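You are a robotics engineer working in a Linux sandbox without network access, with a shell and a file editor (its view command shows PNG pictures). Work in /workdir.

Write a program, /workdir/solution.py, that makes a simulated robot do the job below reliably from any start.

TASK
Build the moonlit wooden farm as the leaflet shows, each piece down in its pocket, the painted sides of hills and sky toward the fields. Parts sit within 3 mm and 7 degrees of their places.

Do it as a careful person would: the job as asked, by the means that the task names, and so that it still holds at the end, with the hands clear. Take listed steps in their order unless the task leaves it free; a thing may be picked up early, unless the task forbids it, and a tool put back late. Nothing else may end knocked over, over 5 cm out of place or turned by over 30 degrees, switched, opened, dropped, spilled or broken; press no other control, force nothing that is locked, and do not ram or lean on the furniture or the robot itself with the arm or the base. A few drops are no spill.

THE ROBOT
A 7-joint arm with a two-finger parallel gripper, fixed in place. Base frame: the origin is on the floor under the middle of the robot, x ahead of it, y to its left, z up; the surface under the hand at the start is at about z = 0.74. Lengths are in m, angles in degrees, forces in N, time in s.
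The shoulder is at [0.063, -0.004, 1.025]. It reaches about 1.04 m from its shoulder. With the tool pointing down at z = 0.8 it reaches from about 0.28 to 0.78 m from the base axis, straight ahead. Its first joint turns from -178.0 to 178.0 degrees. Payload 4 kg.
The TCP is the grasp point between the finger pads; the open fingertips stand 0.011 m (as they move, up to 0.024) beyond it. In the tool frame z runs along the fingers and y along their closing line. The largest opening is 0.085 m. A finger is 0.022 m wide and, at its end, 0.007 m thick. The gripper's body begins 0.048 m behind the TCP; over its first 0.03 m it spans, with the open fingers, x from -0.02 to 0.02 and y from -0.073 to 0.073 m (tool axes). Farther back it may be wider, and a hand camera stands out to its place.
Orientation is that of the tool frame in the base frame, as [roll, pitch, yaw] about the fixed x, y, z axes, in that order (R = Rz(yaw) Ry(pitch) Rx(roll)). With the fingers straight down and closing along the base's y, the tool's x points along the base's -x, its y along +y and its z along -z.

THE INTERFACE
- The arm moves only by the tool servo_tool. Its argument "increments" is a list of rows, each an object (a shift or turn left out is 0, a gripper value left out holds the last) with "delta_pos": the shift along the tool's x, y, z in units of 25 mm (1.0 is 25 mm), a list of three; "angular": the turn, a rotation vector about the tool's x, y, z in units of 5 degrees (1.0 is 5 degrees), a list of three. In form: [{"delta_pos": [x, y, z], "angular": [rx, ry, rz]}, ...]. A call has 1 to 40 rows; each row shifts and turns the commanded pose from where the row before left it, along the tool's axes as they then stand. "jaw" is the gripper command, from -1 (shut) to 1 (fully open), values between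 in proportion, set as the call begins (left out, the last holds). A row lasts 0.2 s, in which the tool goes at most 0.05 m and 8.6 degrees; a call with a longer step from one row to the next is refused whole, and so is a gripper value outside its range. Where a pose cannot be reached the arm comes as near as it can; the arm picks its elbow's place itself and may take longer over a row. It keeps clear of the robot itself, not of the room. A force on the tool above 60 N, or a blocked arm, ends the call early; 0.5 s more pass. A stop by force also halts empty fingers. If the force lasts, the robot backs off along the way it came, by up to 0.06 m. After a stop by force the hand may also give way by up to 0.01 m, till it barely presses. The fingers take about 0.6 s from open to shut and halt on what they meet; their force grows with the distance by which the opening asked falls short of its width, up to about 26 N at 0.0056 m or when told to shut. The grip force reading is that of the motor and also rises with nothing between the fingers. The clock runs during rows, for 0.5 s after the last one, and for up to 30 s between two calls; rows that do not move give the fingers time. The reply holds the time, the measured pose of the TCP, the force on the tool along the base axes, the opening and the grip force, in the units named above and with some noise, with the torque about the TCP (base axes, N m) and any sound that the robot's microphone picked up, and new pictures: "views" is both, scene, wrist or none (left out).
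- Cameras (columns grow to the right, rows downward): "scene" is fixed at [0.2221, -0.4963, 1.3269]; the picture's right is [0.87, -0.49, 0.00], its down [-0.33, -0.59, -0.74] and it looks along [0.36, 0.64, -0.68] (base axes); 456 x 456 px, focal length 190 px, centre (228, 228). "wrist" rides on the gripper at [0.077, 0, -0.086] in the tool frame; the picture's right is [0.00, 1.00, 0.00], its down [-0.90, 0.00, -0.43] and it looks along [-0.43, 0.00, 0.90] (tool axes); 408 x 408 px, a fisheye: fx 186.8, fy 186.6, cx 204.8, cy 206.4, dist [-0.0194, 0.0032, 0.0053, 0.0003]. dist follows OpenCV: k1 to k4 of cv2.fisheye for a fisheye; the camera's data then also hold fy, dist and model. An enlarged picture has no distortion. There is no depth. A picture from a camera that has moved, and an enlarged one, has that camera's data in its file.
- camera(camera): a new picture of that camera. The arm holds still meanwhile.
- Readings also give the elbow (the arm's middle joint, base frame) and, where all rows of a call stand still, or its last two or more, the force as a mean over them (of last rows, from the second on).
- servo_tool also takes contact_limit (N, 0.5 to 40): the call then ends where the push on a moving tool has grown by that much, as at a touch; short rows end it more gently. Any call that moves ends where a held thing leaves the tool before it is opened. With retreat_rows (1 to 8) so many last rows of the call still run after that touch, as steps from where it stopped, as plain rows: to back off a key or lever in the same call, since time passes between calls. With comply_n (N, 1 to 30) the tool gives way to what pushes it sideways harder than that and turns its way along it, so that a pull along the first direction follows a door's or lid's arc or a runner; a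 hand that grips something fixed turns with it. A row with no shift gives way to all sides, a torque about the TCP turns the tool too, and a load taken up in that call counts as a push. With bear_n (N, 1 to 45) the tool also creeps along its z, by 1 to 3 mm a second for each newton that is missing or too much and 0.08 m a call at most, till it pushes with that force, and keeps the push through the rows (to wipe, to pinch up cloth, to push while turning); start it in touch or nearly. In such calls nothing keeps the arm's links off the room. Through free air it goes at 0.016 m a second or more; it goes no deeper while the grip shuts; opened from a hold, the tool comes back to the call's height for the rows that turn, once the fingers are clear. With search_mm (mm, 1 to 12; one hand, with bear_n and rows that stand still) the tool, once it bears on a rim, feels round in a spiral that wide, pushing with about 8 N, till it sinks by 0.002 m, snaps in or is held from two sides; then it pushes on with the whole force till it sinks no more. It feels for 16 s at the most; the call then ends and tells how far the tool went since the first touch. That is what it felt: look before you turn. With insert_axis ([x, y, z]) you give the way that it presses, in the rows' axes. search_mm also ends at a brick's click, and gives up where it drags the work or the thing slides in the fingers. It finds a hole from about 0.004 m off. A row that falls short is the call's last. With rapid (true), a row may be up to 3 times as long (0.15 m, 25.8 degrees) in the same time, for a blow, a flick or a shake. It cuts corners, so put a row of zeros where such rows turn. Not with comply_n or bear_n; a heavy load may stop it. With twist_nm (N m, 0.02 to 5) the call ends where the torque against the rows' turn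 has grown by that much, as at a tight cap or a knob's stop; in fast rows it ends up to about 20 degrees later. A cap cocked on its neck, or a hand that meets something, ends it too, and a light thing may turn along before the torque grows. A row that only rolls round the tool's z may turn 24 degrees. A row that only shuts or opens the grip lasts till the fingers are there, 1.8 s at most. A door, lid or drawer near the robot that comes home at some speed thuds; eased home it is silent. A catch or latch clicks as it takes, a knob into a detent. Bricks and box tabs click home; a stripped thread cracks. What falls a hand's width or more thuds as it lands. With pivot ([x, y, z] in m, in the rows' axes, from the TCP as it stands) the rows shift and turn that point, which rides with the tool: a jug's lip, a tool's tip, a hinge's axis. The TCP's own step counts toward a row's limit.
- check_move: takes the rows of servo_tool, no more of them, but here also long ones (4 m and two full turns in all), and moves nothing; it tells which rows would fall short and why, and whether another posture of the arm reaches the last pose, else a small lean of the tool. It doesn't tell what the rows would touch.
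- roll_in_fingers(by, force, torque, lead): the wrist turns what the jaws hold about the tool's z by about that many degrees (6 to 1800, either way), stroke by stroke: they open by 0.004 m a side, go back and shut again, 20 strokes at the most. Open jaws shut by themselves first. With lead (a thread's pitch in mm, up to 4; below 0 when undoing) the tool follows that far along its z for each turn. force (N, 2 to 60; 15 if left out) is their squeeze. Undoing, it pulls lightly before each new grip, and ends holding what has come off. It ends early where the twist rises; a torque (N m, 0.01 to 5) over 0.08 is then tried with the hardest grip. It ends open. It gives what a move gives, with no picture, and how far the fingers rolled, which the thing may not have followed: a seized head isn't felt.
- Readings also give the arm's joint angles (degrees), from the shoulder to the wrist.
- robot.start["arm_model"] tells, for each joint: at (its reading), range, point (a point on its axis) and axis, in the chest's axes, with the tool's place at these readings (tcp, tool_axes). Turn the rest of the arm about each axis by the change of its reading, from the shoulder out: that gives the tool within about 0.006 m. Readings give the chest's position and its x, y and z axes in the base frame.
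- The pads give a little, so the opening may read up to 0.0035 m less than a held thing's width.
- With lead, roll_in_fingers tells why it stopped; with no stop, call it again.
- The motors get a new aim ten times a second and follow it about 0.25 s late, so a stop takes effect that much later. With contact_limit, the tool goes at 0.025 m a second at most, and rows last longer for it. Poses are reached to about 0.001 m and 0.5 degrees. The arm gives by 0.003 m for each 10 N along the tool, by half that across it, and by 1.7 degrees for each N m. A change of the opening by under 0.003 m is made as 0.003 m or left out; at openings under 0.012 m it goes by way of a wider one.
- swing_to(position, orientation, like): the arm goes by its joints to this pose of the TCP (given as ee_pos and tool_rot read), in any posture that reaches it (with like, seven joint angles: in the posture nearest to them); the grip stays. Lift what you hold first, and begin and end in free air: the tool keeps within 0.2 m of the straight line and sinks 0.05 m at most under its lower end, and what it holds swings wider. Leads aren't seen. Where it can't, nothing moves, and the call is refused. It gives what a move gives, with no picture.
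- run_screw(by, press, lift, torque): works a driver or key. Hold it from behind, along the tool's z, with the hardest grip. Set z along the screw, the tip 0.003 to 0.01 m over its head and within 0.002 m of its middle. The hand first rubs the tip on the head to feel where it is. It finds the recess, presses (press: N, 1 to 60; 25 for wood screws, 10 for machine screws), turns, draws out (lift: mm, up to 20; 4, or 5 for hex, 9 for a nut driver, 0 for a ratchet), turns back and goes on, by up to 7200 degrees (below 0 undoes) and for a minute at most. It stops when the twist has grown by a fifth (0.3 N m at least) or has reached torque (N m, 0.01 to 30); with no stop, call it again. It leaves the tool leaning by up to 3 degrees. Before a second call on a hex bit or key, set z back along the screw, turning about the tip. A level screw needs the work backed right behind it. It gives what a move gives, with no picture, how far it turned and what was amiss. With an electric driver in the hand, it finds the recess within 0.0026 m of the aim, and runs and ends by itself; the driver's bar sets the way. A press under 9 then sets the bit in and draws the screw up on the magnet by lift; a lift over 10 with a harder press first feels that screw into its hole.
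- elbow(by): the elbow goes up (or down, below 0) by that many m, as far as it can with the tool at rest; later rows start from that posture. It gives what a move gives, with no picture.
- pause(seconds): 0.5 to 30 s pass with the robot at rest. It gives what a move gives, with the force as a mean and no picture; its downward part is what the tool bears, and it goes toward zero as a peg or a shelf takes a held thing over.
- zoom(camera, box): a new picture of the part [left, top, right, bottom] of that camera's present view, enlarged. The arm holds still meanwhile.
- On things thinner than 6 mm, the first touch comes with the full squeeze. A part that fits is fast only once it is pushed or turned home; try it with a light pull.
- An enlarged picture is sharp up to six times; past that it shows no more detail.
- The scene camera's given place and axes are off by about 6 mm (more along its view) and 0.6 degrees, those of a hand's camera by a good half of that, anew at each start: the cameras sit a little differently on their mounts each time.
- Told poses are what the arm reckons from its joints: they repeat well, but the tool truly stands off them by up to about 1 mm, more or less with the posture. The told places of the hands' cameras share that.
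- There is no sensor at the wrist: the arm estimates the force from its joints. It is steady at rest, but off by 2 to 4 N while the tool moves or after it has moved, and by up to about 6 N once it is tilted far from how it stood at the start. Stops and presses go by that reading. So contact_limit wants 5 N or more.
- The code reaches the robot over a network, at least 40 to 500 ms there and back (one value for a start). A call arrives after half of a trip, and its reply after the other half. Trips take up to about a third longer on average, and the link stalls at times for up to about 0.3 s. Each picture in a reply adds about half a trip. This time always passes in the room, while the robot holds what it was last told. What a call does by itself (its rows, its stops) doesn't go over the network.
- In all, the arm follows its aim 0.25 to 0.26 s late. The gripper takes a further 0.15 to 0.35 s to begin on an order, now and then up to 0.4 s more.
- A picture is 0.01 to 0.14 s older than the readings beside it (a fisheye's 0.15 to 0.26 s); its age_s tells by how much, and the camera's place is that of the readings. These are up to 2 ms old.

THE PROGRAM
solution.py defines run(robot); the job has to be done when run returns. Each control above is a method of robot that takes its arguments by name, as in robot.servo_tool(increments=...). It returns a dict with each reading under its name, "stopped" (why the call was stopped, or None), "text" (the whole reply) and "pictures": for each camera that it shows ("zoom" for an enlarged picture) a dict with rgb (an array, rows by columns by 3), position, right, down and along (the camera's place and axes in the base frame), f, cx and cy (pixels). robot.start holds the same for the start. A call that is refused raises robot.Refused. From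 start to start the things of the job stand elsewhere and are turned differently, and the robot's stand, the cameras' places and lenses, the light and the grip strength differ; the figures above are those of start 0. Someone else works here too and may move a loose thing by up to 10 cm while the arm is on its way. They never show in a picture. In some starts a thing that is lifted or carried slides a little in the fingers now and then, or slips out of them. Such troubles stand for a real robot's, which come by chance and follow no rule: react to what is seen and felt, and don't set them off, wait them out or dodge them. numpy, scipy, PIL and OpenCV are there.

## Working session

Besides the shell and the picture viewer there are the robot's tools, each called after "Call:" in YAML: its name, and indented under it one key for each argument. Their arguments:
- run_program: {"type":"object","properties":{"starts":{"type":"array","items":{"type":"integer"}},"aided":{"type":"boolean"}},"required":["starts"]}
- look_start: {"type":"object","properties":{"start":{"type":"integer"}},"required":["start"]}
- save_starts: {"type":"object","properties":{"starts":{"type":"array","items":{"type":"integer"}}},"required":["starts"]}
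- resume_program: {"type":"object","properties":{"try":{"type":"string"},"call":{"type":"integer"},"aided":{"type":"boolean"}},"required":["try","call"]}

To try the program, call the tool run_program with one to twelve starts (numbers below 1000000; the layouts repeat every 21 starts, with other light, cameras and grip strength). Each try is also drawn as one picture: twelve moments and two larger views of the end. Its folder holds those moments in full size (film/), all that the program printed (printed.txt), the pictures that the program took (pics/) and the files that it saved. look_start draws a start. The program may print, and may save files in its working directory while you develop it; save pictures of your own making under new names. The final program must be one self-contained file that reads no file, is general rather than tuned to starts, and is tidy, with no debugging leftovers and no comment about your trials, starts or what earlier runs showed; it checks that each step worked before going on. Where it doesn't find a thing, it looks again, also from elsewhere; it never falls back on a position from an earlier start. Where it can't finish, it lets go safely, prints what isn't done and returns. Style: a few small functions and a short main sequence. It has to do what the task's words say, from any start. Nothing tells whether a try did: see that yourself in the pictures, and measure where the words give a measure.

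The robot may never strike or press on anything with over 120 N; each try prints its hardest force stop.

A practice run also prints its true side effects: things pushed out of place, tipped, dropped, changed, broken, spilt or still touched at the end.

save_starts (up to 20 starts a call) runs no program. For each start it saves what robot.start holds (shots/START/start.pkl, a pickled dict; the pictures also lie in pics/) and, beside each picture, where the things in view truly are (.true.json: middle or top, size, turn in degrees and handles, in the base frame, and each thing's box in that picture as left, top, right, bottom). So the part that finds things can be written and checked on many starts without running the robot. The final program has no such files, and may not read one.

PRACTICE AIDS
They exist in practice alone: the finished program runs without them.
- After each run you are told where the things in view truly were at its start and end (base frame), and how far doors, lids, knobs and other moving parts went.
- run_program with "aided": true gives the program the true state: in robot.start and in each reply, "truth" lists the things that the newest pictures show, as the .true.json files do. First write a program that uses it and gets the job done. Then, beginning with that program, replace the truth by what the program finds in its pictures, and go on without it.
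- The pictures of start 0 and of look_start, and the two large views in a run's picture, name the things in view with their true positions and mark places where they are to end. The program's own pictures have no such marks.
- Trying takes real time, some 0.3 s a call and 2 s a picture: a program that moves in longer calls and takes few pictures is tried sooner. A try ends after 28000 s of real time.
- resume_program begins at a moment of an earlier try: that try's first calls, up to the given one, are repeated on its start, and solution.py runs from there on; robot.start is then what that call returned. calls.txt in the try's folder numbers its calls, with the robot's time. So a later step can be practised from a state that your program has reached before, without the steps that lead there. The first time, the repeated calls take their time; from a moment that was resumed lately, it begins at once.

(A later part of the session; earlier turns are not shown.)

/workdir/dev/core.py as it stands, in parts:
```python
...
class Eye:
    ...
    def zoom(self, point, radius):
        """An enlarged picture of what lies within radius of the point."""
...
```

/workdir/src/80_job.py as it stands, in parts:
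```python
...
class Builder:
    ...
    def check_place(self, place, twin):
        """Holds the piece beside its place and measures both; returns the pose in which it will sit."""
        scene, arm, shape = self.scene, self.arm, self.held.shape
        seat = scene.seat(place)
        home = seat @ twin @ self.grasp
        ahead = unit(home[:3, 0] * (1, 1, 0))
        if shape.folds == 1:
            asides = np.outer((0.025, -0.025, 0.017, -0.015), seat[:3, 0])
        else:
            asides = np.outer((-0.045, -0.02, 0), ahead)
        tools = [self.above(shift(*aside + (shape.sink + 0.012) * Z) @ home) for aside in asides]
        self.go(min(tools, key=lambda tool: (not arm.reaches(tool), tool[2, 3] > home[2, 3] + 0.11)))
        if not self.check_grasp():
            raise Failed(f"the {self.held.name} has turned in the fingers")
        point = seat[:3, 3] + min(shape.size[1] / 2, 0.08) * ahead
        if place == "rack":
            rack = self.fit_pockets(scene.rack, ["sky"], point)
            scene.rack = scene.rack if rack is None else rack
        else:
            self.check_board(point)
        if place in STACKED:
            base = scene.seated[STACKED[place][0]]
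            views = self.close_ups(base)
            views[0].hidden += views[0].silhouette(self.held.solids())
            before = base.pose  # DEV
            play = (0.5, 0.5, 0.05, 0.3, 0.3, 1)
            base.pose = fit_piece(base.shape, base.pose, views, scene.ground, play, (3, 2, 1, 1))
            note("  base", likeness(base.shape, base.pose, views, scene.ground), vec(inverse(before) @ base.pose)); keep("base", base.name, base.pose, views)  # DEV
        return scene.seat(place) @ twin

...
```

View /tmp/a.png

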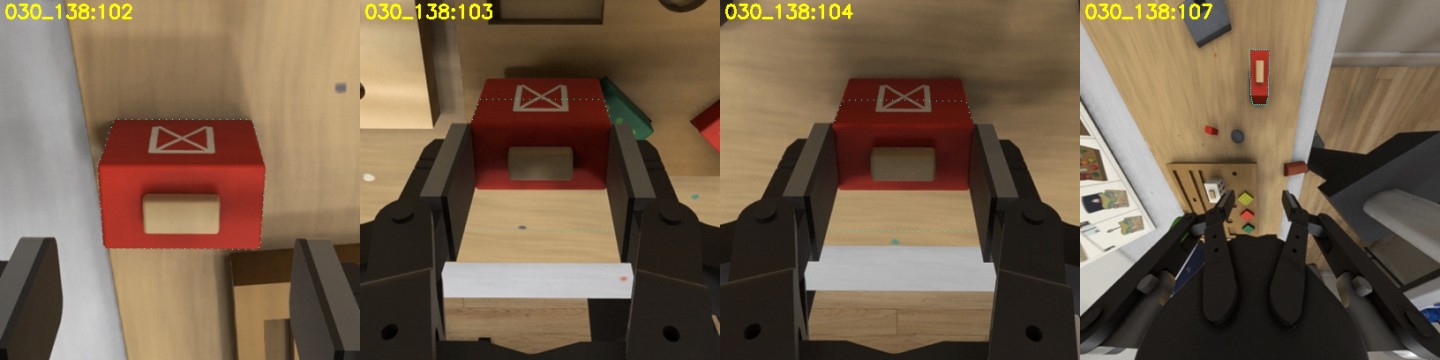

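```bash
cd /workdir; sed -i 's/has turned in the fingers/has shifted in the fingers/' src/80_job.py; python3 dev/build.py final; python3 - <<'EOF'
import ast,re,collections,builtins
s=open('solution.py').read();t=ast.parse(s)
words=collections.Counter(re.findall(r'[A-Za-z_]\w*',s))
names=set()
for n in ast.walk(t):
    if isinstance(n,(ast.FunctionDef,ast.ClassDef)): names.add(n.name)
    elif isinstance(n,ast.Name) and isinstance(n.ctx,ast.Store): names.add(n.id)
    elif isinstance(n,ast.Attribute) and isinstance(n.ctx,ast.Store): names.add(n.attr)
    elif isinstance(n,ast.alias): names.add((n.asname or n.name))
    elif isinstance(n,ast.arg): names.add(n.arg)
    elif isinstance(n,ast.ExceptHandler) and n.name: names.add(n.name)
print('unused',[n for n in names if words[n]<2])
print('undefined',{n.id for n in ast.walk(t) if isinstance(n,ast.Name)}-names-set(dir(builtins)))
for f in ast.walk(t):
    if isinstance(f,ast.FunctionDef):
        st={n.id for n in ast.walk(f) if isinstance(n,ast.Name) and isinstance(n.ctx,ast.Store)}|{a.arg for a in f.args.args}
        ld={n.id for n in ast.walk(f) if isinstance(n,ast.Name) and isinstance(n.ctx,ast.Load)}
        if st-ld-{'_','self'}: print(f.name,st-ld-{'_','self'})
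print([(f.name,f.end_lineno-f.lineno) for f in ast.walk(t) if isinstance(f,ast.FunctionDef) and f.end_lineno-f.lineno>24])
EOF
grep -n "#" solution.py | grep -v -- "-----" | cut -c1-140; grep -n "open(\|pickle\|truth" solution.py; cp solution.py solution_final_031.py; md5sum solution.py
```

```text
unused ['run']
undefined set()
[('plan_move', 42), ('check_place', 26), ('pick', 30)]
125:# In the board's frame x runs from the fields to the sky and y to the left.
126:# A pocket is (x, y, diameter) or (x, y, depth, width, turn).
232:# The leaflet's steps, and for the pieces that sit on another one, that one and the height on it.
249:# The ranges of log(red / green), log(blue / green) and brightness, with the table as grey of about 190.
1182:# Where a piece is tried, in turn, around the place at which its pocket is seen.
1185:# The sidesteps, in the board's frame, by which a route may keep within the arm's reach.
1188:# How a piece may sit in its pocket: home, or not.
1208:    # moving about
1271:    # looking
1402:    # handling
1501:    # choosing what to do
8b0c86062e430c4499a93525ca8c6f15  solution.py
```

Call:
run_program:
  starts: [139,140,141,142,143,144,145,146,147,148,149,150]

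```text
start 139: the program ran to its end; ended at 1201 s after 688 calls; force stops 0; side effects: none; picture: runs/031_start139/film.png
truly, at the start (base frame, m): night sky panel middle [0.685, -0.224, 0.823], turned -135.0 degrees; olive hill panel middle [0.646, -0.185, 0.801], turned -135.0 degrees; wide green hill middle [0.651, -0.103, 0.79], turned -135.0 degrees; narrow green hill middle [0.558, -0.196, 0.789], turned -135.0 degrees; wooden moon middle [0.625, -0.037, 0.821], turned -135.0 degrees; wooden tree middle [0.397, -0.164, 0.782], turned 57.0 degrees; wooden tree middle [0.537, -0.125, 0.786], turned -135.0 degrees; wooden tree middle [0.356, -0.186, 0.782], turned -32.0 degrees; green field tile middle [0.508, -0.047, 0.758], turned -135.0 degrees; red field tile middle [0.558, 0.002, 0.758], turned -135.0 degrees; olive field tile middle [0.441, -0.113, 0.758], turned -156.0 degrees; wooden barn middle [0.146, -0.643, 0.769], turned 55.0 degrees; barn roof middle [0.232, -0.545, 0.76], turned -15.0 degrees; wooden farmhouse middle [0.231, -0.629, 0.771], turned 125.0 degrees; farmhouse roof middle [0.141, -0.475, 0.761], turned 90.0 degrees; wooden chimney middle [0.126, -0.605, 0.763], turned -75.0 degrees
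truly, at the end (base frame, m): night sky panel middle [0.469, -0.403, 0.831], turned -135.0 degrees; olive hill panel middle [0.442, -0.376, 0.809], turned -135.0 degrees; wide green hill middle [0.47, -0.316, 0.798], turned -135.0 degrees; narrow green hill middle [0.373, -0.414, 0.797], turned -135.0 degrees; wooden moon middle [0.431, -0.415, 0.829], turned -135.0 degrees; wooden tree middle [0.387, -0.364, 0.794], turned 32.0 degrees; wooden tree middle [0.292, -0.385, 0.794], turned -180.0 degrees; wooden tree middle [0.411, -0.339, 0.794], turned -43.0 degrees; green field tile middle [0.409, -0.237, 0.77], turned -180.0 degrees; red field tile middle [0.366, -0.279, 0.77], turned 90.0 degrees; olive field tile middle [0.324, -0.322, 0.77], turned 180.0 degrees; wooden barn middle [0.466, -0.259, 0.781], turned 45.0 degrees; barn roof middle [0.466, -0.259, 0.808], turned 45.0 degrees; wooden farmhouse middle [0.345, -0.391, 0.783], turned -135.0 degrees; farmhouse roof middle [0.346, -0.391, 0.813], turned 45.0 degrees; wooden chimney middle [0.346, -0.391, 0.825], turned -45.0 degrees
The farm is built.

start 140: the program ran to its end; ended at 1499 s after 787 calls; force stops 0; side effects: none; picture: runs/031_start140/film.png
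truly, at the start (base frame, m): night sky panel middle [0.721, -0.189, 0.823], turned -135.0 degrees; olive hill panel middle [0.682, -0.15, 0.801], turned -135.0 degrees; wide green hill middle [0.687, -0.067, 0.79], turned -135.0 degrees; narrow green hill middle [0.593, -0.161, 0.789], turned -135.0 degrees; wooden moon middle [0.66, -0.002, 0.821], turned -135.0 degrees; wooden tree middle [0.427, -0.13, 0.782], turned -169.0 degrees; wooden tree middle [0.685, -0.295, 0.773], turned -8.0 degrees; wooden tree middle [0.52, -0.031, 0.782], turned 117.0 degrees; green field tile middle [0.371, -0.173, 0.758], turned -6.0 degrees; red field tile middle [0.581, 0.009, 0.758], turned -14.0 degrees; olive field tile middle [0.494, -0.103, 0.758], turned -122.0 degrees; wooden barn middle [0.245, -0.675, 0.769], turned -148.0 degrees; barn roof middle [0.212, -0.518, 0.76], turned -135.0 degrees; wooden farmhouse middle [0.138, -0.576, 0.771], turned 65.0 degrees; farmhouse roof middle [0.12, -0.43, 0.761], turned 49.0 degrees; wooden chimney middle [0.187, -0.325, 0.763], turned -172.0 degrees
truly, at the end (base frame, m): night sky panel middle [0.504, -0.367, 0.831], turned -135.0 degrees; olive hill panel middle [0.477, -0.34, 0.809], turned -135.0 degrees; wide green hill middle [0.505, -0.282, 0.798], turned -135.0 degrees; narrow green hill middle [0.408, -0.378, 0.797], turned -135.0 degrees; wooden moon middle [0.465, -0.379, 0.829], turned -135.0 degrees; wooden tree middle [0.421, -0.328, 0.794], turned 166.0 degrees; wooden tree middle [0.327, -0.349, 0.794], turned -43.0 degrees; wooden tree middle [0.446, -0.303, 0.794], turned 89.0 degrees; green field tile middle [0.444, -0.202, 0.77], turned 0.0 degrees; red field tile middle [0.401, -0.244, 0.77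], turned -90.0 degrees; olive field tile middle [0.359, -0.287, 0.77], turned -180.0 degrees; wooden barn middle [0.501, -0.225, 0.781], turned -135.0 degrees; barn roof middle [0.501, -0.225, 0.808], turned -134.0 degrees; wooden farmhouse middle [0.381, -0.355, 0.783], turned 45.0 degrees; farmhouse roof middle [0.381, -0.355, 0.813], turned 45.0 degrees; wooden chimney middle [0.381, -0.355, 0.825], turned -134.0 degrees
The farm is built.

start 141: the program ran to its end; ended at 1530 s after 846 calls; force stops 0; side effects: none; picture: runs/031_start141/film.png
truly, at the start (base frame, m): night sky panel middle [0.721, -0.118, 0.823], turned -135.0 degrees; olive hill panel middle [0.682, -0.079, 0.801], turned -135.0 degrees; wide green hill middle [0.687, 0.004, 0.79], turned -135.0 degrees; narrow green hill middle [0.593, -0.09, 0.789], turned -135.0 degrees; wooden moon middle [0.66, 0.069, 0.821], turned -135.0 degrees; wooden tree middle [0.529, -0.011, 0.782], turned -88.0 degrees; wooden tree middle [0.748, -0.273, 0.752], turned 93.0 degrees; wooden tree middle [0.642, -0.249, 0.773], turned -3.0 degrees; green field tile middle [0.399, -0.076, 0.758], turned 126.0 degrees; red field tile middle [0.578, 0.074, 0.758], turned -124.0 degrees; olive field tile middle [0.513, 0.045, 0.758], turned 38.0 degrees; wooden barn middle [0.153, -0.288, 0.769], turned 177.0 degrees; barn roof middle [0.269, -0.165, 0.76], turned -25.0 degrees; wooden farmhouse middle [0.213, -0.554, 0.771], turned 42.0 degrees; farmhouse roof middle [0.084, -0.474, 0.759], turned 51.0 degrees; wooden chimney middle [0.277, -0.554, 0.763], turned 28.0 degrees
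truly, at the end (base frame, m): night sky panel middle [0.504, -0.297, 0.831], turned -135.0 degrees; olive hill panel middle [0.477, -0.27, 0.809], turned -135.0 degrees; wide green hill middle [0.506, -0.21, 0.798], turned -135.0 degrees; narrow green hill middle [0.409, -0.308, 0.797], turned -135.0 degrees; wooden moon middle [0.465, -0.308, 0.829], turned -135.0 degrees; wooden tree middle [0.447, -0.233, 0.794], turned -118.0 degrees; wooden tree middle [0.327, -0.278, 0.794], turned -151.0 degrees; wooden tree middle [0.422, -0.257, 0.794], turned -15.0 degrees; green field tile middle [0.444, -0.131, 0.77], turned 90.0 degrees; red field tile middle [0.401, -0.173, 0.77], turned -180.0 degrees; olive field tile middle [0.359, -0.216, 0.77], turned 0.0 degrees; wooden barn middle [0.502, -0.153, 0.781], turned -135.0 degrees; barn roof middle [0.502, -0.152, 0.808], turned 45.0 degrees; wooden farmhouse middle [0.381, -0.285, 0.783], turned 45.0 degrees; farmhouse roof middle [0.381, -0.285, 0.813], turned 45.0 degrees; wooden chimney middle [0.381, -0.285, 0.825], turned 45.0 degrees
Trouble: stopped in row 5: the held thing left the tool; the commanded pose is now the measured one
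Trouble: stopped in row 6: the held thing left the tool; the commanded pose is now the measured one
The farm is built.

start 142: the program ran to its end; ended at 1537 s after 906 calls; force stops 0; side effects: none; picture: runs/031_start142/film.png
truly, at the start (base frame, m): night sky panel middle [0.685, -0.295, 0.823], turned -135.0 degrees; olive hill panel middle [0.646, -0.256, 0.801], turned -135.0 degrees; wide green hill middle [0.651, -0.173, 0.79], turned -135.0 degrees; narrow green hill middle [0.558, -0.267, 0.789], turned -135.0 degrees; wooden moon middle [0.625, -0.108, 0.821], turned -135.0 degrees; wooden tree middle [0.529, -0.132, 0.782], turned -62.0 degrees; wooden tree middle [0.537, -0.196, 0.786], turned -135.0 degrees; wooden tree middle [0.431, -0.204, 0.782], turned 62.0 degrees; green field tile middle [0.652, -0.387, 0.754], turned -69.0 degrees; red field tile middle [0.559, -0.089, 0.758], turned 41.0 degrees; olive field tile middle [0.5, -0.172, 0.758], turned 137.0 degrees; wooden barn middle [0.351, -0.629, 0.769], turned 73.0 degrees; barn roof middle [0.178, -0.361, 0.758], turned 167.0 degrees; wooden farmhouse middle [0.101, -0.469, 0.771], turned 79.0 degrees; farmhouse roof middle [0.129, -0.687, 0.761], turned 133.0 degrees; wooden chimney middle [0.21, -0.749, 0.763], turned 101.0 degrees
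truly, at the end (base frame, m): night sky panel middle [0.468, -0.473, 0.831], turned -135.0 degrees; olive hill panel middle [0.441, -0.447, 0.809], turned -135.0 degrees; wide green hill middle [0.47, -0.388, 0.798], turned -135.0 degrees; narrow green hill middle [0.373, -0.484, 0.797], turned -135.0 degrees; wooden moon middle [0.43, -0.485, 0.829], turned -135.0 degrees; wooden tree middle [0.411, -0.41, 0.794], turned -91.0 degrees; wooden tree middle [0.291, -0.456, 0.794], turned -180.0 degrees; wooden tree middle [0.386, -0.434, 0.794], turned 45.0 degrees; green field tile middle [0.408, -0.307, 0.77], turned -90.0 degrees; red field tile middle [0.366, -0.35, 0.77], turned 0.0 degrees; olive field tile middle [0.323, -0.392, 0.77], turned 90.0 degrees; wooden barn middle [0.466, -0.331, 0.781], turned 45.0 degrees; barn roof middle [0.467, -0.331, 0.808], turned -135.0 degrees; wooden farmhouse middle [0.346, -0.461, 0.783], turned 45.0 degrees; farmhouse roof middle [0.346, -0.461, 0.813], turned -135.0 degrees; wooden chimney middle [0.346, -0.462, 0.825], turned 135.0 degrees
Trouble: stopped in row 1: the held thing left the tool; the commanded pose is now the measured one
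Trouble: stopped in row 2: the held thing left the tool; the commanded pose is now the measured one
The farm is built.

start 143: the program ran to its end; ended at 2718 s after 1531 calls; force stops 0; side effects: none; picture: runs/031_start143/film.png
truly, at the start (base frame, m): night sky panel middle [0.685, -0.154, 0.823], turned -135.0 degrees; olive hill panel middle [0.646, -0.115, 0.801], turned -135.0 degrees; wide green hill middle [0.651, -0.032, 0.79], turned -135.0 degrees; narrow green hill middle [0.558, -0.125, 0.789], turned -135.0 degrees; wooden moon middle [0.625, 0.034, 0.821], turned -135.0 degrees; wooden tree middle [0.431, -0.059, 0.782], turned -64.0 degrees; wooden tree middle [0.537, -0.055, 0.786], turned -135.0 degrees; wooden tree middle [0.666, -0.225, 0.773], turned -34.0 degrees; green field tile middle [0.578, 0.093, 0.758], turned -56.0 degrees; red field tile middle [0.375, -0.117, 0.758], turned 140.0 degrees; olive field tile middle [0.487, -0.033, 0.758], turned 70.0 degrees; wooden barn middle [0.14, -0.365, 0.769], turned -114.0 degrees; barn roof middle [0.073, -0.344, 0.76], turned 125.0 degrees; wooden farmhouse middle [0.225, -0.349, 0.771], turned -74.0 degrees; farmhouse roof middle [0.221, -0.233, 0.761], turned -95.0 degrees; wooden chimney middle [0.245, -0.557, 0.763], turned 29.0 degrees
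truly, at the end (base frame, m): night sky panel middle [0.724, -0.161, 0.763], turned -139.0 degrees; olive hill panel middle [0.647, -0.115, 0.801], turned -135.0 degrees; wide green hill middle [0.651, -0.032, 0.79], turned -135.0 degrees; narrow green hill middle [0.558, -0.125, 0.789], turned -135.0 degrees; wooden moon middle [0.625, 0.034, 0.821], turned -135.0 degrees; wooden tree middle [0.387, -0.293, 0.794], turned -95.0 degrees; wooden tree middle [0.411, -0.268, 0.794], turned -165.0 degrees; wooden tree middle [0.8, -0.46, 0.752], turned 66.0 degrees; green field tile middle [0.408, -0.166, 0.77], turned -90.0 degrees; red field tile middle [0.366, -0.209, 0.77], turned 90.0 degrees; olive field tile middle [0.323, -0.251, 0.77], turned 0.0 degrees; wooden barn middle [0.466, -0.189, 0.781], turned 45.0 degrees; barn roof middle [0.466, -0.189, 0.808], turned -134.0 degrees; wooden farmhouse middle [0.346, -0.32, 0.783], turned -135.0 degrees; farmhouse roof middle [0.346, -0.32, 0.813], turned -135.0 degrees; wooden chimney middle [0.245, -0.557, 0.763], turned 29.0 degrees
 reached
Trouble: the sky can't be reached
Trouble: the sky can't be reached
Trouble: the sky can't be reached
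Trouble: the sky can't be reached
Trouble: the sky can't be reached
Trouble: the sky can't be reached
Trouble: the sky can't be reached
Trouble: the sky can't be reached
Trouble: the sky can't be reached
Trouble: the sky can't be reached
Trouble: the sky can't be reached
Trouble: the sky can't be reached
Trouble: the sky can't be reached
Trouble: the sky can't be reached
Trouble: the sky can't be reached
Trouble: the sky can't be reached
Trouble: the sky can't be reached
Trouble: the sky can't be reached
Trouble: the sky can't be reached
Trouble: the sky can't be reached
Trouble: the sky can't be reached
Trouble: the sky can't be reached
Trouble: the sky can't be reached
Trouble: the sky can't be reached
Trouble: the sky can't be reached
Trouble: the sky can't be reached
Trouble: the sky can't be reached
Trouble: the sky can't be reached
Trouble: the sky can't be reached
Trouble: the sky can't be reached
Trouble: the sky can't be reached
Trouble: the sky can't be reached
Trouble: the sky can't be reached
Trouble: the sky can't be reached
Trouble: the sky can't be reached
Trouble: the sky can't be reached
Trouble: the sky can't be reached
Trouble: the sky can't be reached
Trouble: the sky can't be reached
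Trouble: the sky can't be reached
Trouble: the sky can't be reached
Trouble: the sky can't be reached
Trouble: the sky can't be reached
Trouble: the sky can't be reached
Trouble: the sky can't be reached
Trouble: the sky can't be reached
Trouble: the sky can't be reached
Trouble: the sky can't be reached
Trouble: the sky can't be reached
Trouble: the sky can't be reached
Trouble: the sky can't be reached
Trouble: the sky can't be reached
Trouble: the sky can't be reached
Trouble: the sky can't be reached
Trouble: the sky can't be reached
Trouble: the sky can't be reached
Trouble: the sky can't be reached
Trouble: the sky can't be reached
Trouble: the sky can't be reached
Trouble: the sky can't be reached
Trouble: the sky can't be reached
Trouble: the sky can't be reached
Trouble: the sky can't be reached
Trouble: the sky can't be reached
Trouble: the sky can't be reached
Trouble: the sky can't be reached
Trouble: the sky can't be reached
Trouble: the sky can't be reached
Trouble: the sky can't be reached
Trouble: the sky can't be reached
Trouble: the sky can't be reached
Not done: right tree, chimney, wide hill, narrow hill, olive hill, moon, sky

start 144: the program ran to its end; ended at 1422 s after 735 calls; force stops 0; side effects: none; picture: runs/031_start144/film.png
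truly, at the start (base frame, m): night sky panel middle [0.721, -0.118, 0.823], turned -135.0 degrees; olive hill panel middle [0.682, -0.079, 0.801], turned -135.0 degrees; wide green hill middle [0.687, 0.004, 0.79], turned -135.0 degrees; narrow green hill middle [0.593, -0.09, 0.789], turned -135.0 degrees; wooden moon middle [0.66, 0.069, 0.821], turned -135.0 degrees; wooden tree middle [0.614, 0.023, 0.786], turned -135.0 degrees; wooden tree middle [0.572, -0.019, 0.786], turned -135.0 degrees; wooden tree middle [0.44, -0.054, 0.782], turned 132.0 degrees; green field tile middle [0.561, 0.071, 0.758], turned 94.0 degrees; red field tile middle [0.625, 0.113, 0.758], turned 176.0 degrees; olive field tile middle [0.502, -0.008, 0.758], turned -17.0 degrees; wooden barn middle [0.242, -0.577, 0.769], turned -39.0 degrees; barn roof middle [0.125, -0.508, 0.759], turned 94.0 degrees; wooden farmhouse middle [0.094, -0.383, 0.771], turned -9.0 degrees; farmhouse roof middle [0.367, -0.449, 0.761], turned -145.0 degrees; wooden chimney middle [0.25, -0.44, 0.763], turned -12.0 degrees
truly, at the end (base frame, m): night sky panel middle [0.504, -0.297, 0.831], turned -135.0 degrees; olive hill panel middle [0.477, -0.27, 0.809], turned -135.0 degrees; wide green hill middle [0.505, -0.21, 0.798], turned -135.0 degrees; narrow green hill middle [0.409, -0.308, 0.797], turned -135.0 degrees; wooden moon middle [0.466, -0.308, 0.829], turned -135.0 degrees; wooden tree middle [0.327, -0.279, 0.794], turned -180.0 degrees; wooden tree middle [0.446, -0.232, 0.794], turned -165.0 degrees; wooden tree middle [0.422, -0.258, 0.794], turned 104.0 degrees; green field tile middle [0.444, -0.131, 0.77], turned 90.0 degrees; red field tile middle [0.402, -0.173, 0.77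], turned -180.0 degrees; olive field tile middle [0.359, -0.215, 0.77], turned -90.0 degrees; wooden barn middle [0.502, -0.153, 0.781], turned 45.0 degrees; barn roof middle [0.502, -0.153, 0.808], turned -135.0 degrees; wooden farmhouse middle [0.381, -0.284, 0.783], turned 45.0 degrees; farmhouse roof middle [0.382, -0.284, 0.813], turned -135.0 degrees; wooden chimney middle [0.382, -0.285, 0.825], turned 45.0 degrees
Trouble: the moon does not sit home
The farm is built.

start 145: the program ran to its end; ended at 1312 s after 720 calls; force stops 0; side effects: none; picture: runs/031_start145/film.png
truly, at the start (base frame, m): night sky panel middle [0.65, -0.189, 0.823], turned -135.0 degrees; olive hill panel middle [0.611, -0.15, 0.801], turned -135.0 degrees; wide green hill middle [0.616, -0.067, 0.79], turned -135.0 degrees; narrow green hill middle [0.523, -0.161, 0.789], turned -135.0 degrees; wooden moon middle [0.59, -0.001, 0.821], turned -135.0 degrees; wooden tree middle [0.544, -0.047, 0.786], turned -135.0 degrees; wooden tree middle [0.407, -0.096, 0.782], turned -115.0 degrees; wooden tree middle [0.5, -0.361, 0.782], turned -112.0 degrees; green field tile middle [0.473, -0.012, 0.758], turned -135.0 degrees; red field tile middle [0.554, 0.026, 0.758], turned -135.0 degrees; olive field tile middle [0.298, -0.185, 0.758], turned 83.0 degrees; wooden barn middle [0.154, -0.626, 0.769], turned 68.0 degrees; barn roof middle [0.22, -0.457, 0.76], turned -94.0 degrees; wooden farmhouse middle [0.114, -0.568, 0.771], turned -74.0 degrees; farmhouse roof middle [0.088, -0.447, 0.761], turned 178.0 degrees; wooden chimney middle [0.311, -0.546, 0.763], turned 67.0 degrees
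truly, at the end (base frame, m): night sky panel middle [0.434, -0.368, 0.831], turned -135.0 degrees; olive hill panel middle [0.407, -0.341, 0.809], turned -135.0 degrees; wide green hill middle [0.435, -0.282, 0.798], turned -135.0 degrees; narrow green hill middle [0.338, -0.378, 0.797], turned -135.0 degrees; wooden moon middle [0.395, -0.378, 0.829], turned -135.0 degrees; wooden tree middle [0.256, -0.349, 0.794], turned -179.0 degrees; wooden tree middle [0.376, -0.303, 0.794], turned -146.0 degrees; wooden tree middle [0.351, -0.328, 0.794], turned -106.0 degrees; green field tile middle [0.373, -0.201, 0.77], turned 180.0 degrees; red field tile middle [0.331, -0.244, 0.77], turned 90.0 degrees; olive field tile middle [0.288, -0.287, 0.77], turned 90.0 degrees; wooden barn middle [0.431, -0.224, 0.781], turned 45.0 degrees; barn roof middle [0.431, -0.224, 0.808], turned 45.0 degrees; wooden farmhouse middle [0.311, -0.355, 0.783], turned -135.0 degrees; farmhouse roof middle [0.311, -0.355, 0.813], turned -135.0 degrees; wooden chimney middle [0.311, -0.355, 0.825], turned 45.0 degrees
Trouble: the farmhouse has moved
The farm is built.

start 146: the program ran to its end; ended at 1457 s after 868 calls; force stops 0; side effects: none; picture: runs/031_start146/film.png
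truly, at the start (base frame, m): night sky panel middle [0.721, -0.189, 0.823], turned -135.0 degrees; olive hill panel middle [0.682, -0.15, 0.801], turned -135.0 degrees; wide green hill middle [0.687, -0.067, 0.79], turned -135.0 degrees; narrow green hill middle [0.593, -0.161, 0.789], turned -135.0 degrees; wooden moon middle [0.66, -0.002, 0.821], turned -135.0 degrees; wooden tree middle [0.614, -0.048, 0.786], turned -135.0 degrees; wooden tree middle [0.505, -0.11, 0.782], turned -144.0 degrees; wooden tree middle [0.737, -0.24, 0.773], turned 27.0 degrees; green field tile middle [0.551, -0.042, 0.758], turned -31.0 degrees; red field tile middle [0.611, 0.055, 0.758], turned 131.0 degrees; olive field tile middle [0.457, -0.077, 0.758], turned -65.0 degrees; wooden barn middle [0.191, -0.39, 0.769], turned -8.0 degrees; barn roof middle [0.136, -0.576, 0.76], turned 38.0 degrees; wooden farmhouse middle [0.343, -0.475, 0.771], turned 21.0 degrees; farmhouse roof middle [0.343, -0.154, 0.761], turned 101.0 degrees; wooden chimney middle [0.131, -0.422, 0.763], turned -169.0 degrees
truly, at the end (base frame, m): night sky panel middle [0.504, -0.368, 0.831], turned -135.0 degrees; olive hill panel middle [0.477, -0.34, 0.809], turned -135.0 degrees; wide green hill middle [0.506, -0.281, 0.798], turned -135.0 degrees; narrow green hill middle [0.409, -0.378, 0.797], turned -135.0 degrees; wooden moon middle [0.466, -0.379, 0.829], turned -135.0 degrees; wooden tree middle [0.422, -0.329, 0.794], turned 165.0 degrees; wooden tree middle [0.447, -0.303, 0.794], turned -164.0 degrees; wooden tree middle [0.327, -0.349, 0.794], turned 61.0 degrees; green field tile middle [0.444, -0.201, 0.77], turned -90.0 degrees; red field tile middle [0.402, -0.244, 0.77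], turned 90.0 degrees; olive field tile middle [0.359, -0.287, 0.77], turned -90.0 degrees; wooden barn middle [0.502, -0.225, 0.781], turned 45.0 degrees; barn roof middle [0.502, -0.225, 0.808], turned 45.0 degrees; wooden farmhouse middle [0.381, -0.355, 0.783], turned 45.0 degrees; farmhouse roof middle [0.382, -0.355, 0.813], turned 45.0 degrees; wooden chimney middle [0.382, -0.356, 0.825], turned -135.0 degrees
Trouble: stopped in row 5: the held thing left the tool; the commanded pose is now the measured one
Trouble: stopped in row 1: the held thing left the tool; the commanded pose is now the measured one
The farm is built.

start 147: the program ran to its end; ended at 1303 s after 748 calls; force stops 0; side effects: none; picture: runs/031_start147/film.png
truly, at the start (base frame, m): night sky panel middle [0.593, 0.326, 0.823], turned -90.0 degrees; olive hill panel middle [0.538, 0.326, 0.801], turned -90.0 degrees; wide green hill middle [0.483, 0.388, 0.79], turned -90.0 degrees; narrow green hill middle [0.483, 0.256, 0.789], turned -90.0 degrees; wooden moon middle [0.418, 0.416, 0.821], turned -90.0 degrees; wooden tree middle [0.363, 0.414, 0.782], turned 59.0 degrees; wooden tree middle [0.418, 0.291, 0.786], turned -90.0 degrees; green field tile middle [0.368, 0.3, 0.758], turned 6.0 degrees; red field tile middle [0.341, 0.25, 0.758], turned -154.0 degrees; olive field tile middle [0.336, 0.183, 0.758], turned 89.0 degrees; wooden barn middle [0.385, -0.187, 0.769], turned 136.0 degrees; barn roof middle [0.304, -0.34, 0.76], turned -174.0 degrees; wooden farmhouse middle [0.465, -0.285, 0.771], turned -87.0 degrees; farmhouse roof middle [0.283, 0.052, 0.76], turned -142.0 degrees; wooden chimney middle [0.509, -0.385, 0.746], turned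 70.0 degrees; wooden silo middle [0.505, -0.178, 0.78], turned -107.0 degrees
truly, at the end (base frame, m): night sky panel middle [0.566, 0.047, 0.831], turned -90.0 degrees; olive hill panel middle [0.528, 0.047, 0.809], turned -90.0 degrees; wide green hill middle [0.506, 0.109, 0.798], turned -90.0 degrees; narrow green hill middle [0.506, -0.029, 0.797], turned -90.0 degrees; wooden moon middle [0.547, 0.011, 0.829], turned -90.0 degrees; wooden tree middle [0.48, 0.016, 0.794], turned 90.0 degrees; wooden tree middle [0.48, 0.051, 0.794], turned -135.0 degrees; wooden tree middle [0.428, -0.066, 0.794], turned -28.0 degrees; green field tile middle [0.406, 0.121, 0.77], turned -45.0 degrees; red field tile middle [0.407, 0.061, 0.77], turned 135.0 degrees; olive field tile middle [0.406, 0.001, 0.77], turned 45.0 degrees; wooden barn middle [0.463, 0.146, 0.781], turned -90.0 degrees; barn roof middle [0.463, 0.145, 0.808], turned -90.0 degrees; wooden farmhouse middle [0.47, -0.032, 0.783], turned -90.0 degrees; farmhouse roof middle [0.47, -0.032, 0.813], turned -90.0 degrees; wooden chimney middle [0.47, -0.032, 0.825], turned 90.0 degrees
The farm is built.

start 148: the program ran to its end; ended at 1904 s after 996 calls; force stops 0; side effects: none; picture: runs/031_start148/film.png
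truly, at the start (base frame, m): night sky panel middle [0.72, -0.26, 0.823], turned -135.0 degrees; olive hill panel middle [0.682, -0.221, 0.801], turned -135.0 degrees; wide green hill middle [0.687, -0.138, 0.79], turned -135.0 degrees; narrow green hill middle [0.593, -0.231, 0.789], turned -135.0 degrees; wooden moon middle [0.66, -0.072, 0.821], turned -135.0 degrees; wooden tree middle [0.389, -0.221, 0.782], turned -67.0 degrees; wooden tree middle [0.673, -0.468, 0.752], turned -149.0 degrees; wooden tree middle [0.682, -0.364, 0.773], turned 69.0 degrees; green field tile middle [0.749, -0.306, 0.749], turned -89.0 degrees; red field tile middle [0.607, -0.005, 0.758], turned -70.0 degrees; olive field tile middle [0.527, -0.139, 0.758], turned 29.0 degrees; wooden barn middle [0.124, -0.467, 0.769], turned -146.0 degrees; barn roof middle [0.199, -0.6, 0.76], turned 120.0 degrees; wooden farmhouse middle [0.244, -0.723, 0.771], turned 104.0 degrees; farmhouse roof middle [0.157, -0.403, 0.761], turned -35.0 degrees; wooden chimney middle [0.213, -0.465, 0.763], turned 37.0 degrees
truly, at the end (base frame, m): night sky panel middle [0.504, -0.439, 0.831], turned -135.0 degrees; olive hill panel middle [0.477, -0.411, 0.809], turned -135.0 degrees; wide green hill middle [0.505, -0.352, 0.798], turned -135.0 degrees; narrow green hill middle [0.409, -0.449, 0.797], turned -135.0 degrees; wooden moon middle [0.466, -0.45, 0.829], turned -135.0 degrees; wooden tree middle [0.447, -0.374, 0.794], turned -71.0 degrees; wooden tree middle [0.328, -0.421, 0.794], turned 151.0 degrees; wooden tree middle [0.422, -0.399, 0.794], turned 46.0 degrees; green field tile middle [0.444, -0.273, 0.77], turned -90.0 degrees; red field tile middle [0.402, -0.315, 0.77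], turned -90.0 degrees; olive field tile middle [0.359, -0.358, 0.77], turned 0.0 degrees; wooden barn middle [0.502, -0.295, 0.781], turned -135.0 degrees; barn roof middle [0.502, -0.296, 0.808], turned -135.0 degrees; wooden farmhouse middle [0.381, -0.426, 0.783], turned 45.0 degrees; farmhouse roof middle [0.381, -0.427, 0.813], turned 45.0 degrees; wooden chimney middle [0.382, -0.427, 0.825], turned 45.0 degrees
The farm is built.

start 149: the program ran to its end; ended at 1364 s after 750 calls; force stops 0; side effects: none; picture: runs/031_start149/film.png
truly, at the start (base frame, m): night sky panel middle [0.685, -0.153, 0.823], turned -135.0 degrees; olive hill panel middle [0.646, -0.115, 0.801], turned -135.0 degrees; wide green hill middle [0.651, -0.032, 0.79], turned -135.0 degrees; narrow green hill middle [0.558, -0.125, 0.789], turned -135.0 degrees; wooden moon middle [0.625, 0.034, 0.821], turned -135.0 degrees; wooden tree middle [0.579, -0.012, 0.786], turned -135.0 degrees; wooden tree middle [0.524, -0.029, 0.782], turned 2.0 degrees; wooden tree middle [0.621, -0.376, 0.752], turned -63.0 degrees; green field tile middle [0.489, 0.013, 0.758], turned -114.0 degrees; red field tile middle [0.588, 0.076, 0.758], turned -58.0 degrees; olive field tile middle [0.409, -0.074, 0.758], turned 180.0 degrees; wooden barn middle [0.002, -0.385, 0.765], turned -69.0 degrees; barn roof middle [0.139, -0.556, 0.76], turned -144.0 degrees; wooden farmhouse middle [0.156, -0.397, 0.771], turned 146.0 degrees; farmhouse roof middle [0.268, -0.514, 0.761], turned -77.0 degrees; wooden chimney middle [0.255, -0.585, 0.763], turned -64.0 degrees
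truly, at the end (base frame, m): night sky panel middle [0.469, -0.332, 0.831], turned -135.0 degrees; olive hill panel middle [0.442, -0.305, 0.809], turned -135.0 degrees; wide green hill middle [0.47, -0.246, 0.798], turned -135.0 degrees; narrow green hill middle [0.373, -0.343, 0.797], turned -135.0 degrees; wooden moon middle [0.43, -0.343, 0.829], turned -135.0 degrees; wooden tree middle [0.387, -0.293, 0.794], turned 165.0 degrees; wooden tree middle [0.411, -0.268, 0.794], turned -30.0 degrees; wooden tree middle [0.292, -0.314, 0.794], turned -1.0 degrees; green field tile middle [0.409, -0.167, 0.77], turned 180.0 degrees; red field tile middle [0.366, -0.209, 0.77], turned -180.0 degrees; olive field tile middle [0.324, -0.251, 0.77], turned -180.0 degrees; wooden barn middle [0.466, -0.189, 0.781], turned 45.0 degrees; barn roof middle [0.466, -0.189, 0.808], turned -135.0 degrees; wooden farmhouse middle [0.345, -0.32, 0.783], turned -135.0 degrees; farmhouse roof middle [0.345, -0.321, 0.813], turned -135.0 degrees; wooden chimney middle [0.345, -0.32, 0.825], turned -45.0 degrees
The farm is built.

start 150: the program ran to its end; ended at 1244 s after 678 calls; force stops 0; side effects: none; picture: runs/031_start150/film.png
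truly, at the start (base frame, m): night sky panel middle [0.614, -0.224, 0.823], turned -135.0 degrees; olive hill panel middle [0.576, -0.185, 0.801], turned -135.0 degrees; wide green hill middle [0.581, -0.103, 0.79], turned -135.0 degrees; narrow green hill middle [0.487, -0.196, 0.789], turned -135.0 degrees; wooden moon middle [0.554, -0.037, 0.821], turned -135.0 degrees; wooden tree middle [0.503, -0.354, 0.782], turned -49.0 degrees; wooden tree middle [0.349, -0.139, 0.782], turned -83.0 degrees; wooden tree middle [0.561, -0.33, 0.773], turned 142.0 degrees; green field tile middle [0.443, -0.03, 0.758], turned -92.0 degrees; red field tile middle [0.52, 0.001, 0.758], turned -100.0 degrees; olive field tile middle [0.383, -0.082, 0.758], turned 70.0 degrees; wooden barn middle [0.136, -0.433, 0.769], turned 49.0 degrees; barn roof middle [0.11, -0.368, 0.76], turned 14.0 degrees; wooden farmhouse middle [0.254, -0.563, 0.771], turned 179.0 degrees; farmhouse roof middle [0.167, -0.249, 0.761], turned -126.0 degrees; wooden chimney middle [0.177, -0.629, 0.763], turned 56.0 degrees
truly, at the end (base frame, m): night sky panel middle [0.398, -0.403, 0.831], turned -135.0 degrees; olive hill panel middle [0.371, -0.376, 0.809], turned -135.0 degrees; wide green hill middle [0.399, -0.317, 0.798], turned -135.0 degrees; narrow green hill middle [0.303, -0.414, 0.797], turned -135.0 degrees; wooden moon middle [0.36, -0.414, 0.829], turned -135.0 degrees; wooden tree middle [0.316, -0.364, 0.794], turned -32.0 degrees; wooden tree middle [0.34, -0.339, 0.794], turned -111.0 degrees; wooden tree middle [0.221, -0.385, 0.794], turned 179.0 degrees; green field tile middle [0.338, -0.237, 0.77], turned -90.0 degrees; red field tile middle [0.295, -0.28, 0.77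], turned 180.0 degrees; olive field tile middle [0.253, -0.322, 0.77], turned 0.0 degrees; wooden barn middle [0.396, -0.259, 0.781], turned 45.0 degrees; barn roof middle [0.395, -0.259, 0.808], turned 45.0 degrees; wooden farmhouse middle [0.275, -0.391, 0.783], turned -135.0 degrees; farmhouse roof middle [0.275, -0.391, 0.813], turned -135.0 degrees; wooden chimney middle [0.275, -0.392, 0.825], turned 45.0 degrees
The farm is built.
```

```bash
cd /workdir; uniq -c runs/031_start143/printed.txt | cut -c1-120; ls runs/031_start139/pics | tail -4; ls runs/031_start139/pics | wc -l; cat runs/031_start139/pics/$(ls runs/031_start139/pics | grep json | tail -1) | head -c 600; echo; ls runs/031_start143/film; ls runs/031_start143/pics | wc -l
```

```text
      1 Trouble: stopped in row 6: the held thing left the tool; the commanded pose is now the measured one
      1 Trouble: the sky has shifted in the fingers
      1 Trouble: the sky can't be reached
      1 Trouble: the tree is not where it was
      2 Trouble: the tree is not in sight
    107 Trouble: the sky can't be reached
      1 Not done: right tree, chimney, wide hill, narrow hill, olive hill, moon, sky
742_zoom.json
742_zoom.png
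743_zoom.json
743_zoom.png
420
{"position": [0.5124, -0.3428, 1.0157], "right": [-0.8986, -0.4388, 0.0015], "down": [-0.3948, 0.8102, 0.4333], "along": [-0.1914, 0.3887, -0.9013], "f": 477.1, "cx": 224.3, "cy": 391.8, "age_s": 0.229}
00_0s.png
01_71s.png
02_131s.png
03_264s.png
04_416s.png
05_647s.png
06_891s.png
07_1097s.png
08_1348s.png
09_1860s.png
10_2292s.png
11_2718s.png
1372
```

View /workdir/runs/031_start143/film.png

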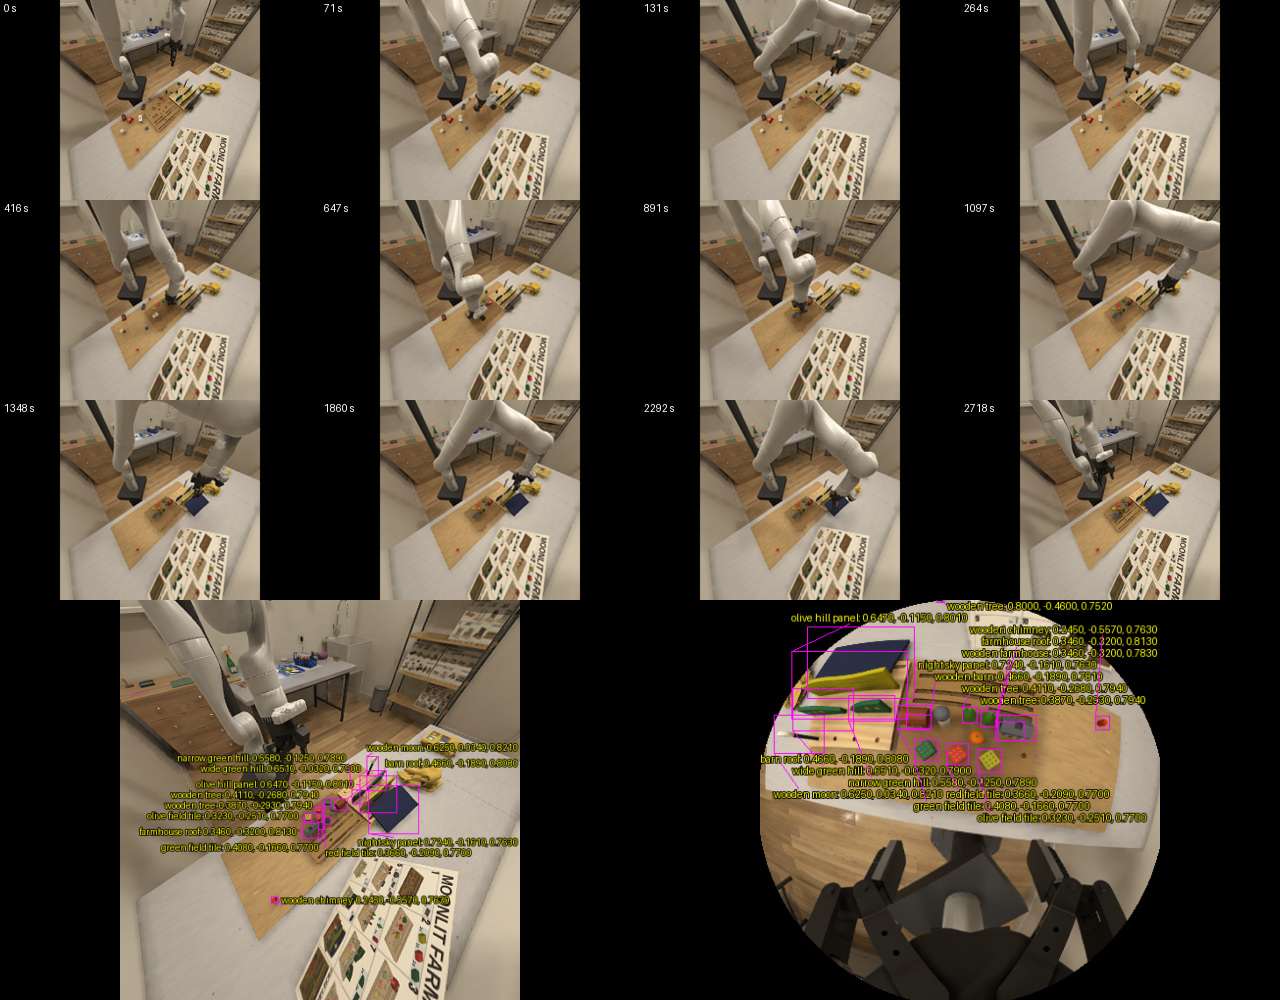

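```bash
cd /workdir; head -3 runs/031_start143/calls.txt; python3 - <<'EOF'
import re,glob,cv2,numpy as np,json
def sheet(ims,cols,out,size):
    ims=[cv2.resize(i,(size,size),interpolation=cv2.INTER_AREA) for i in ims];ims+= [ims[0]*0]*(-len(ims)%cols)
    cv2.imwrite(out,np.vstack([np.hstack(ims[k:k+cols]) for k in range(0,len(ims),cols)]))
T={}
for l in open('runs/031_start143/calls.txt'):
    n=re.findall(r'[\d.]+',l)
    if len(n)>=2 and n[0].rstrip('.').isdigit(): T[int(n[0].rstrip('.'))]=float(n[-1])
ims=[]
for f in sorted(glob.glob('runs/031_start143/pics/*zoom.png'),key=lambda f:int(f.split('/')[-1].split('_')[0])):
    k=int(f.split('/')[-1].split('_')[0])
    if 960<T.get(k,0)<1140:
        im=cv2.imread(f);cv2.putText(im,f'{k} t{T[k]:.0f}',(5,30),0,1,(0,255,255),2);ims.append(im)
print(len(ims));sheet(ims[:30],6,'/tmp/a.png',260)
EOF
```

```text
1 2.0 s servo_tool
2 10.6 s swing_to
3 13.4 s servo_tool
32
```

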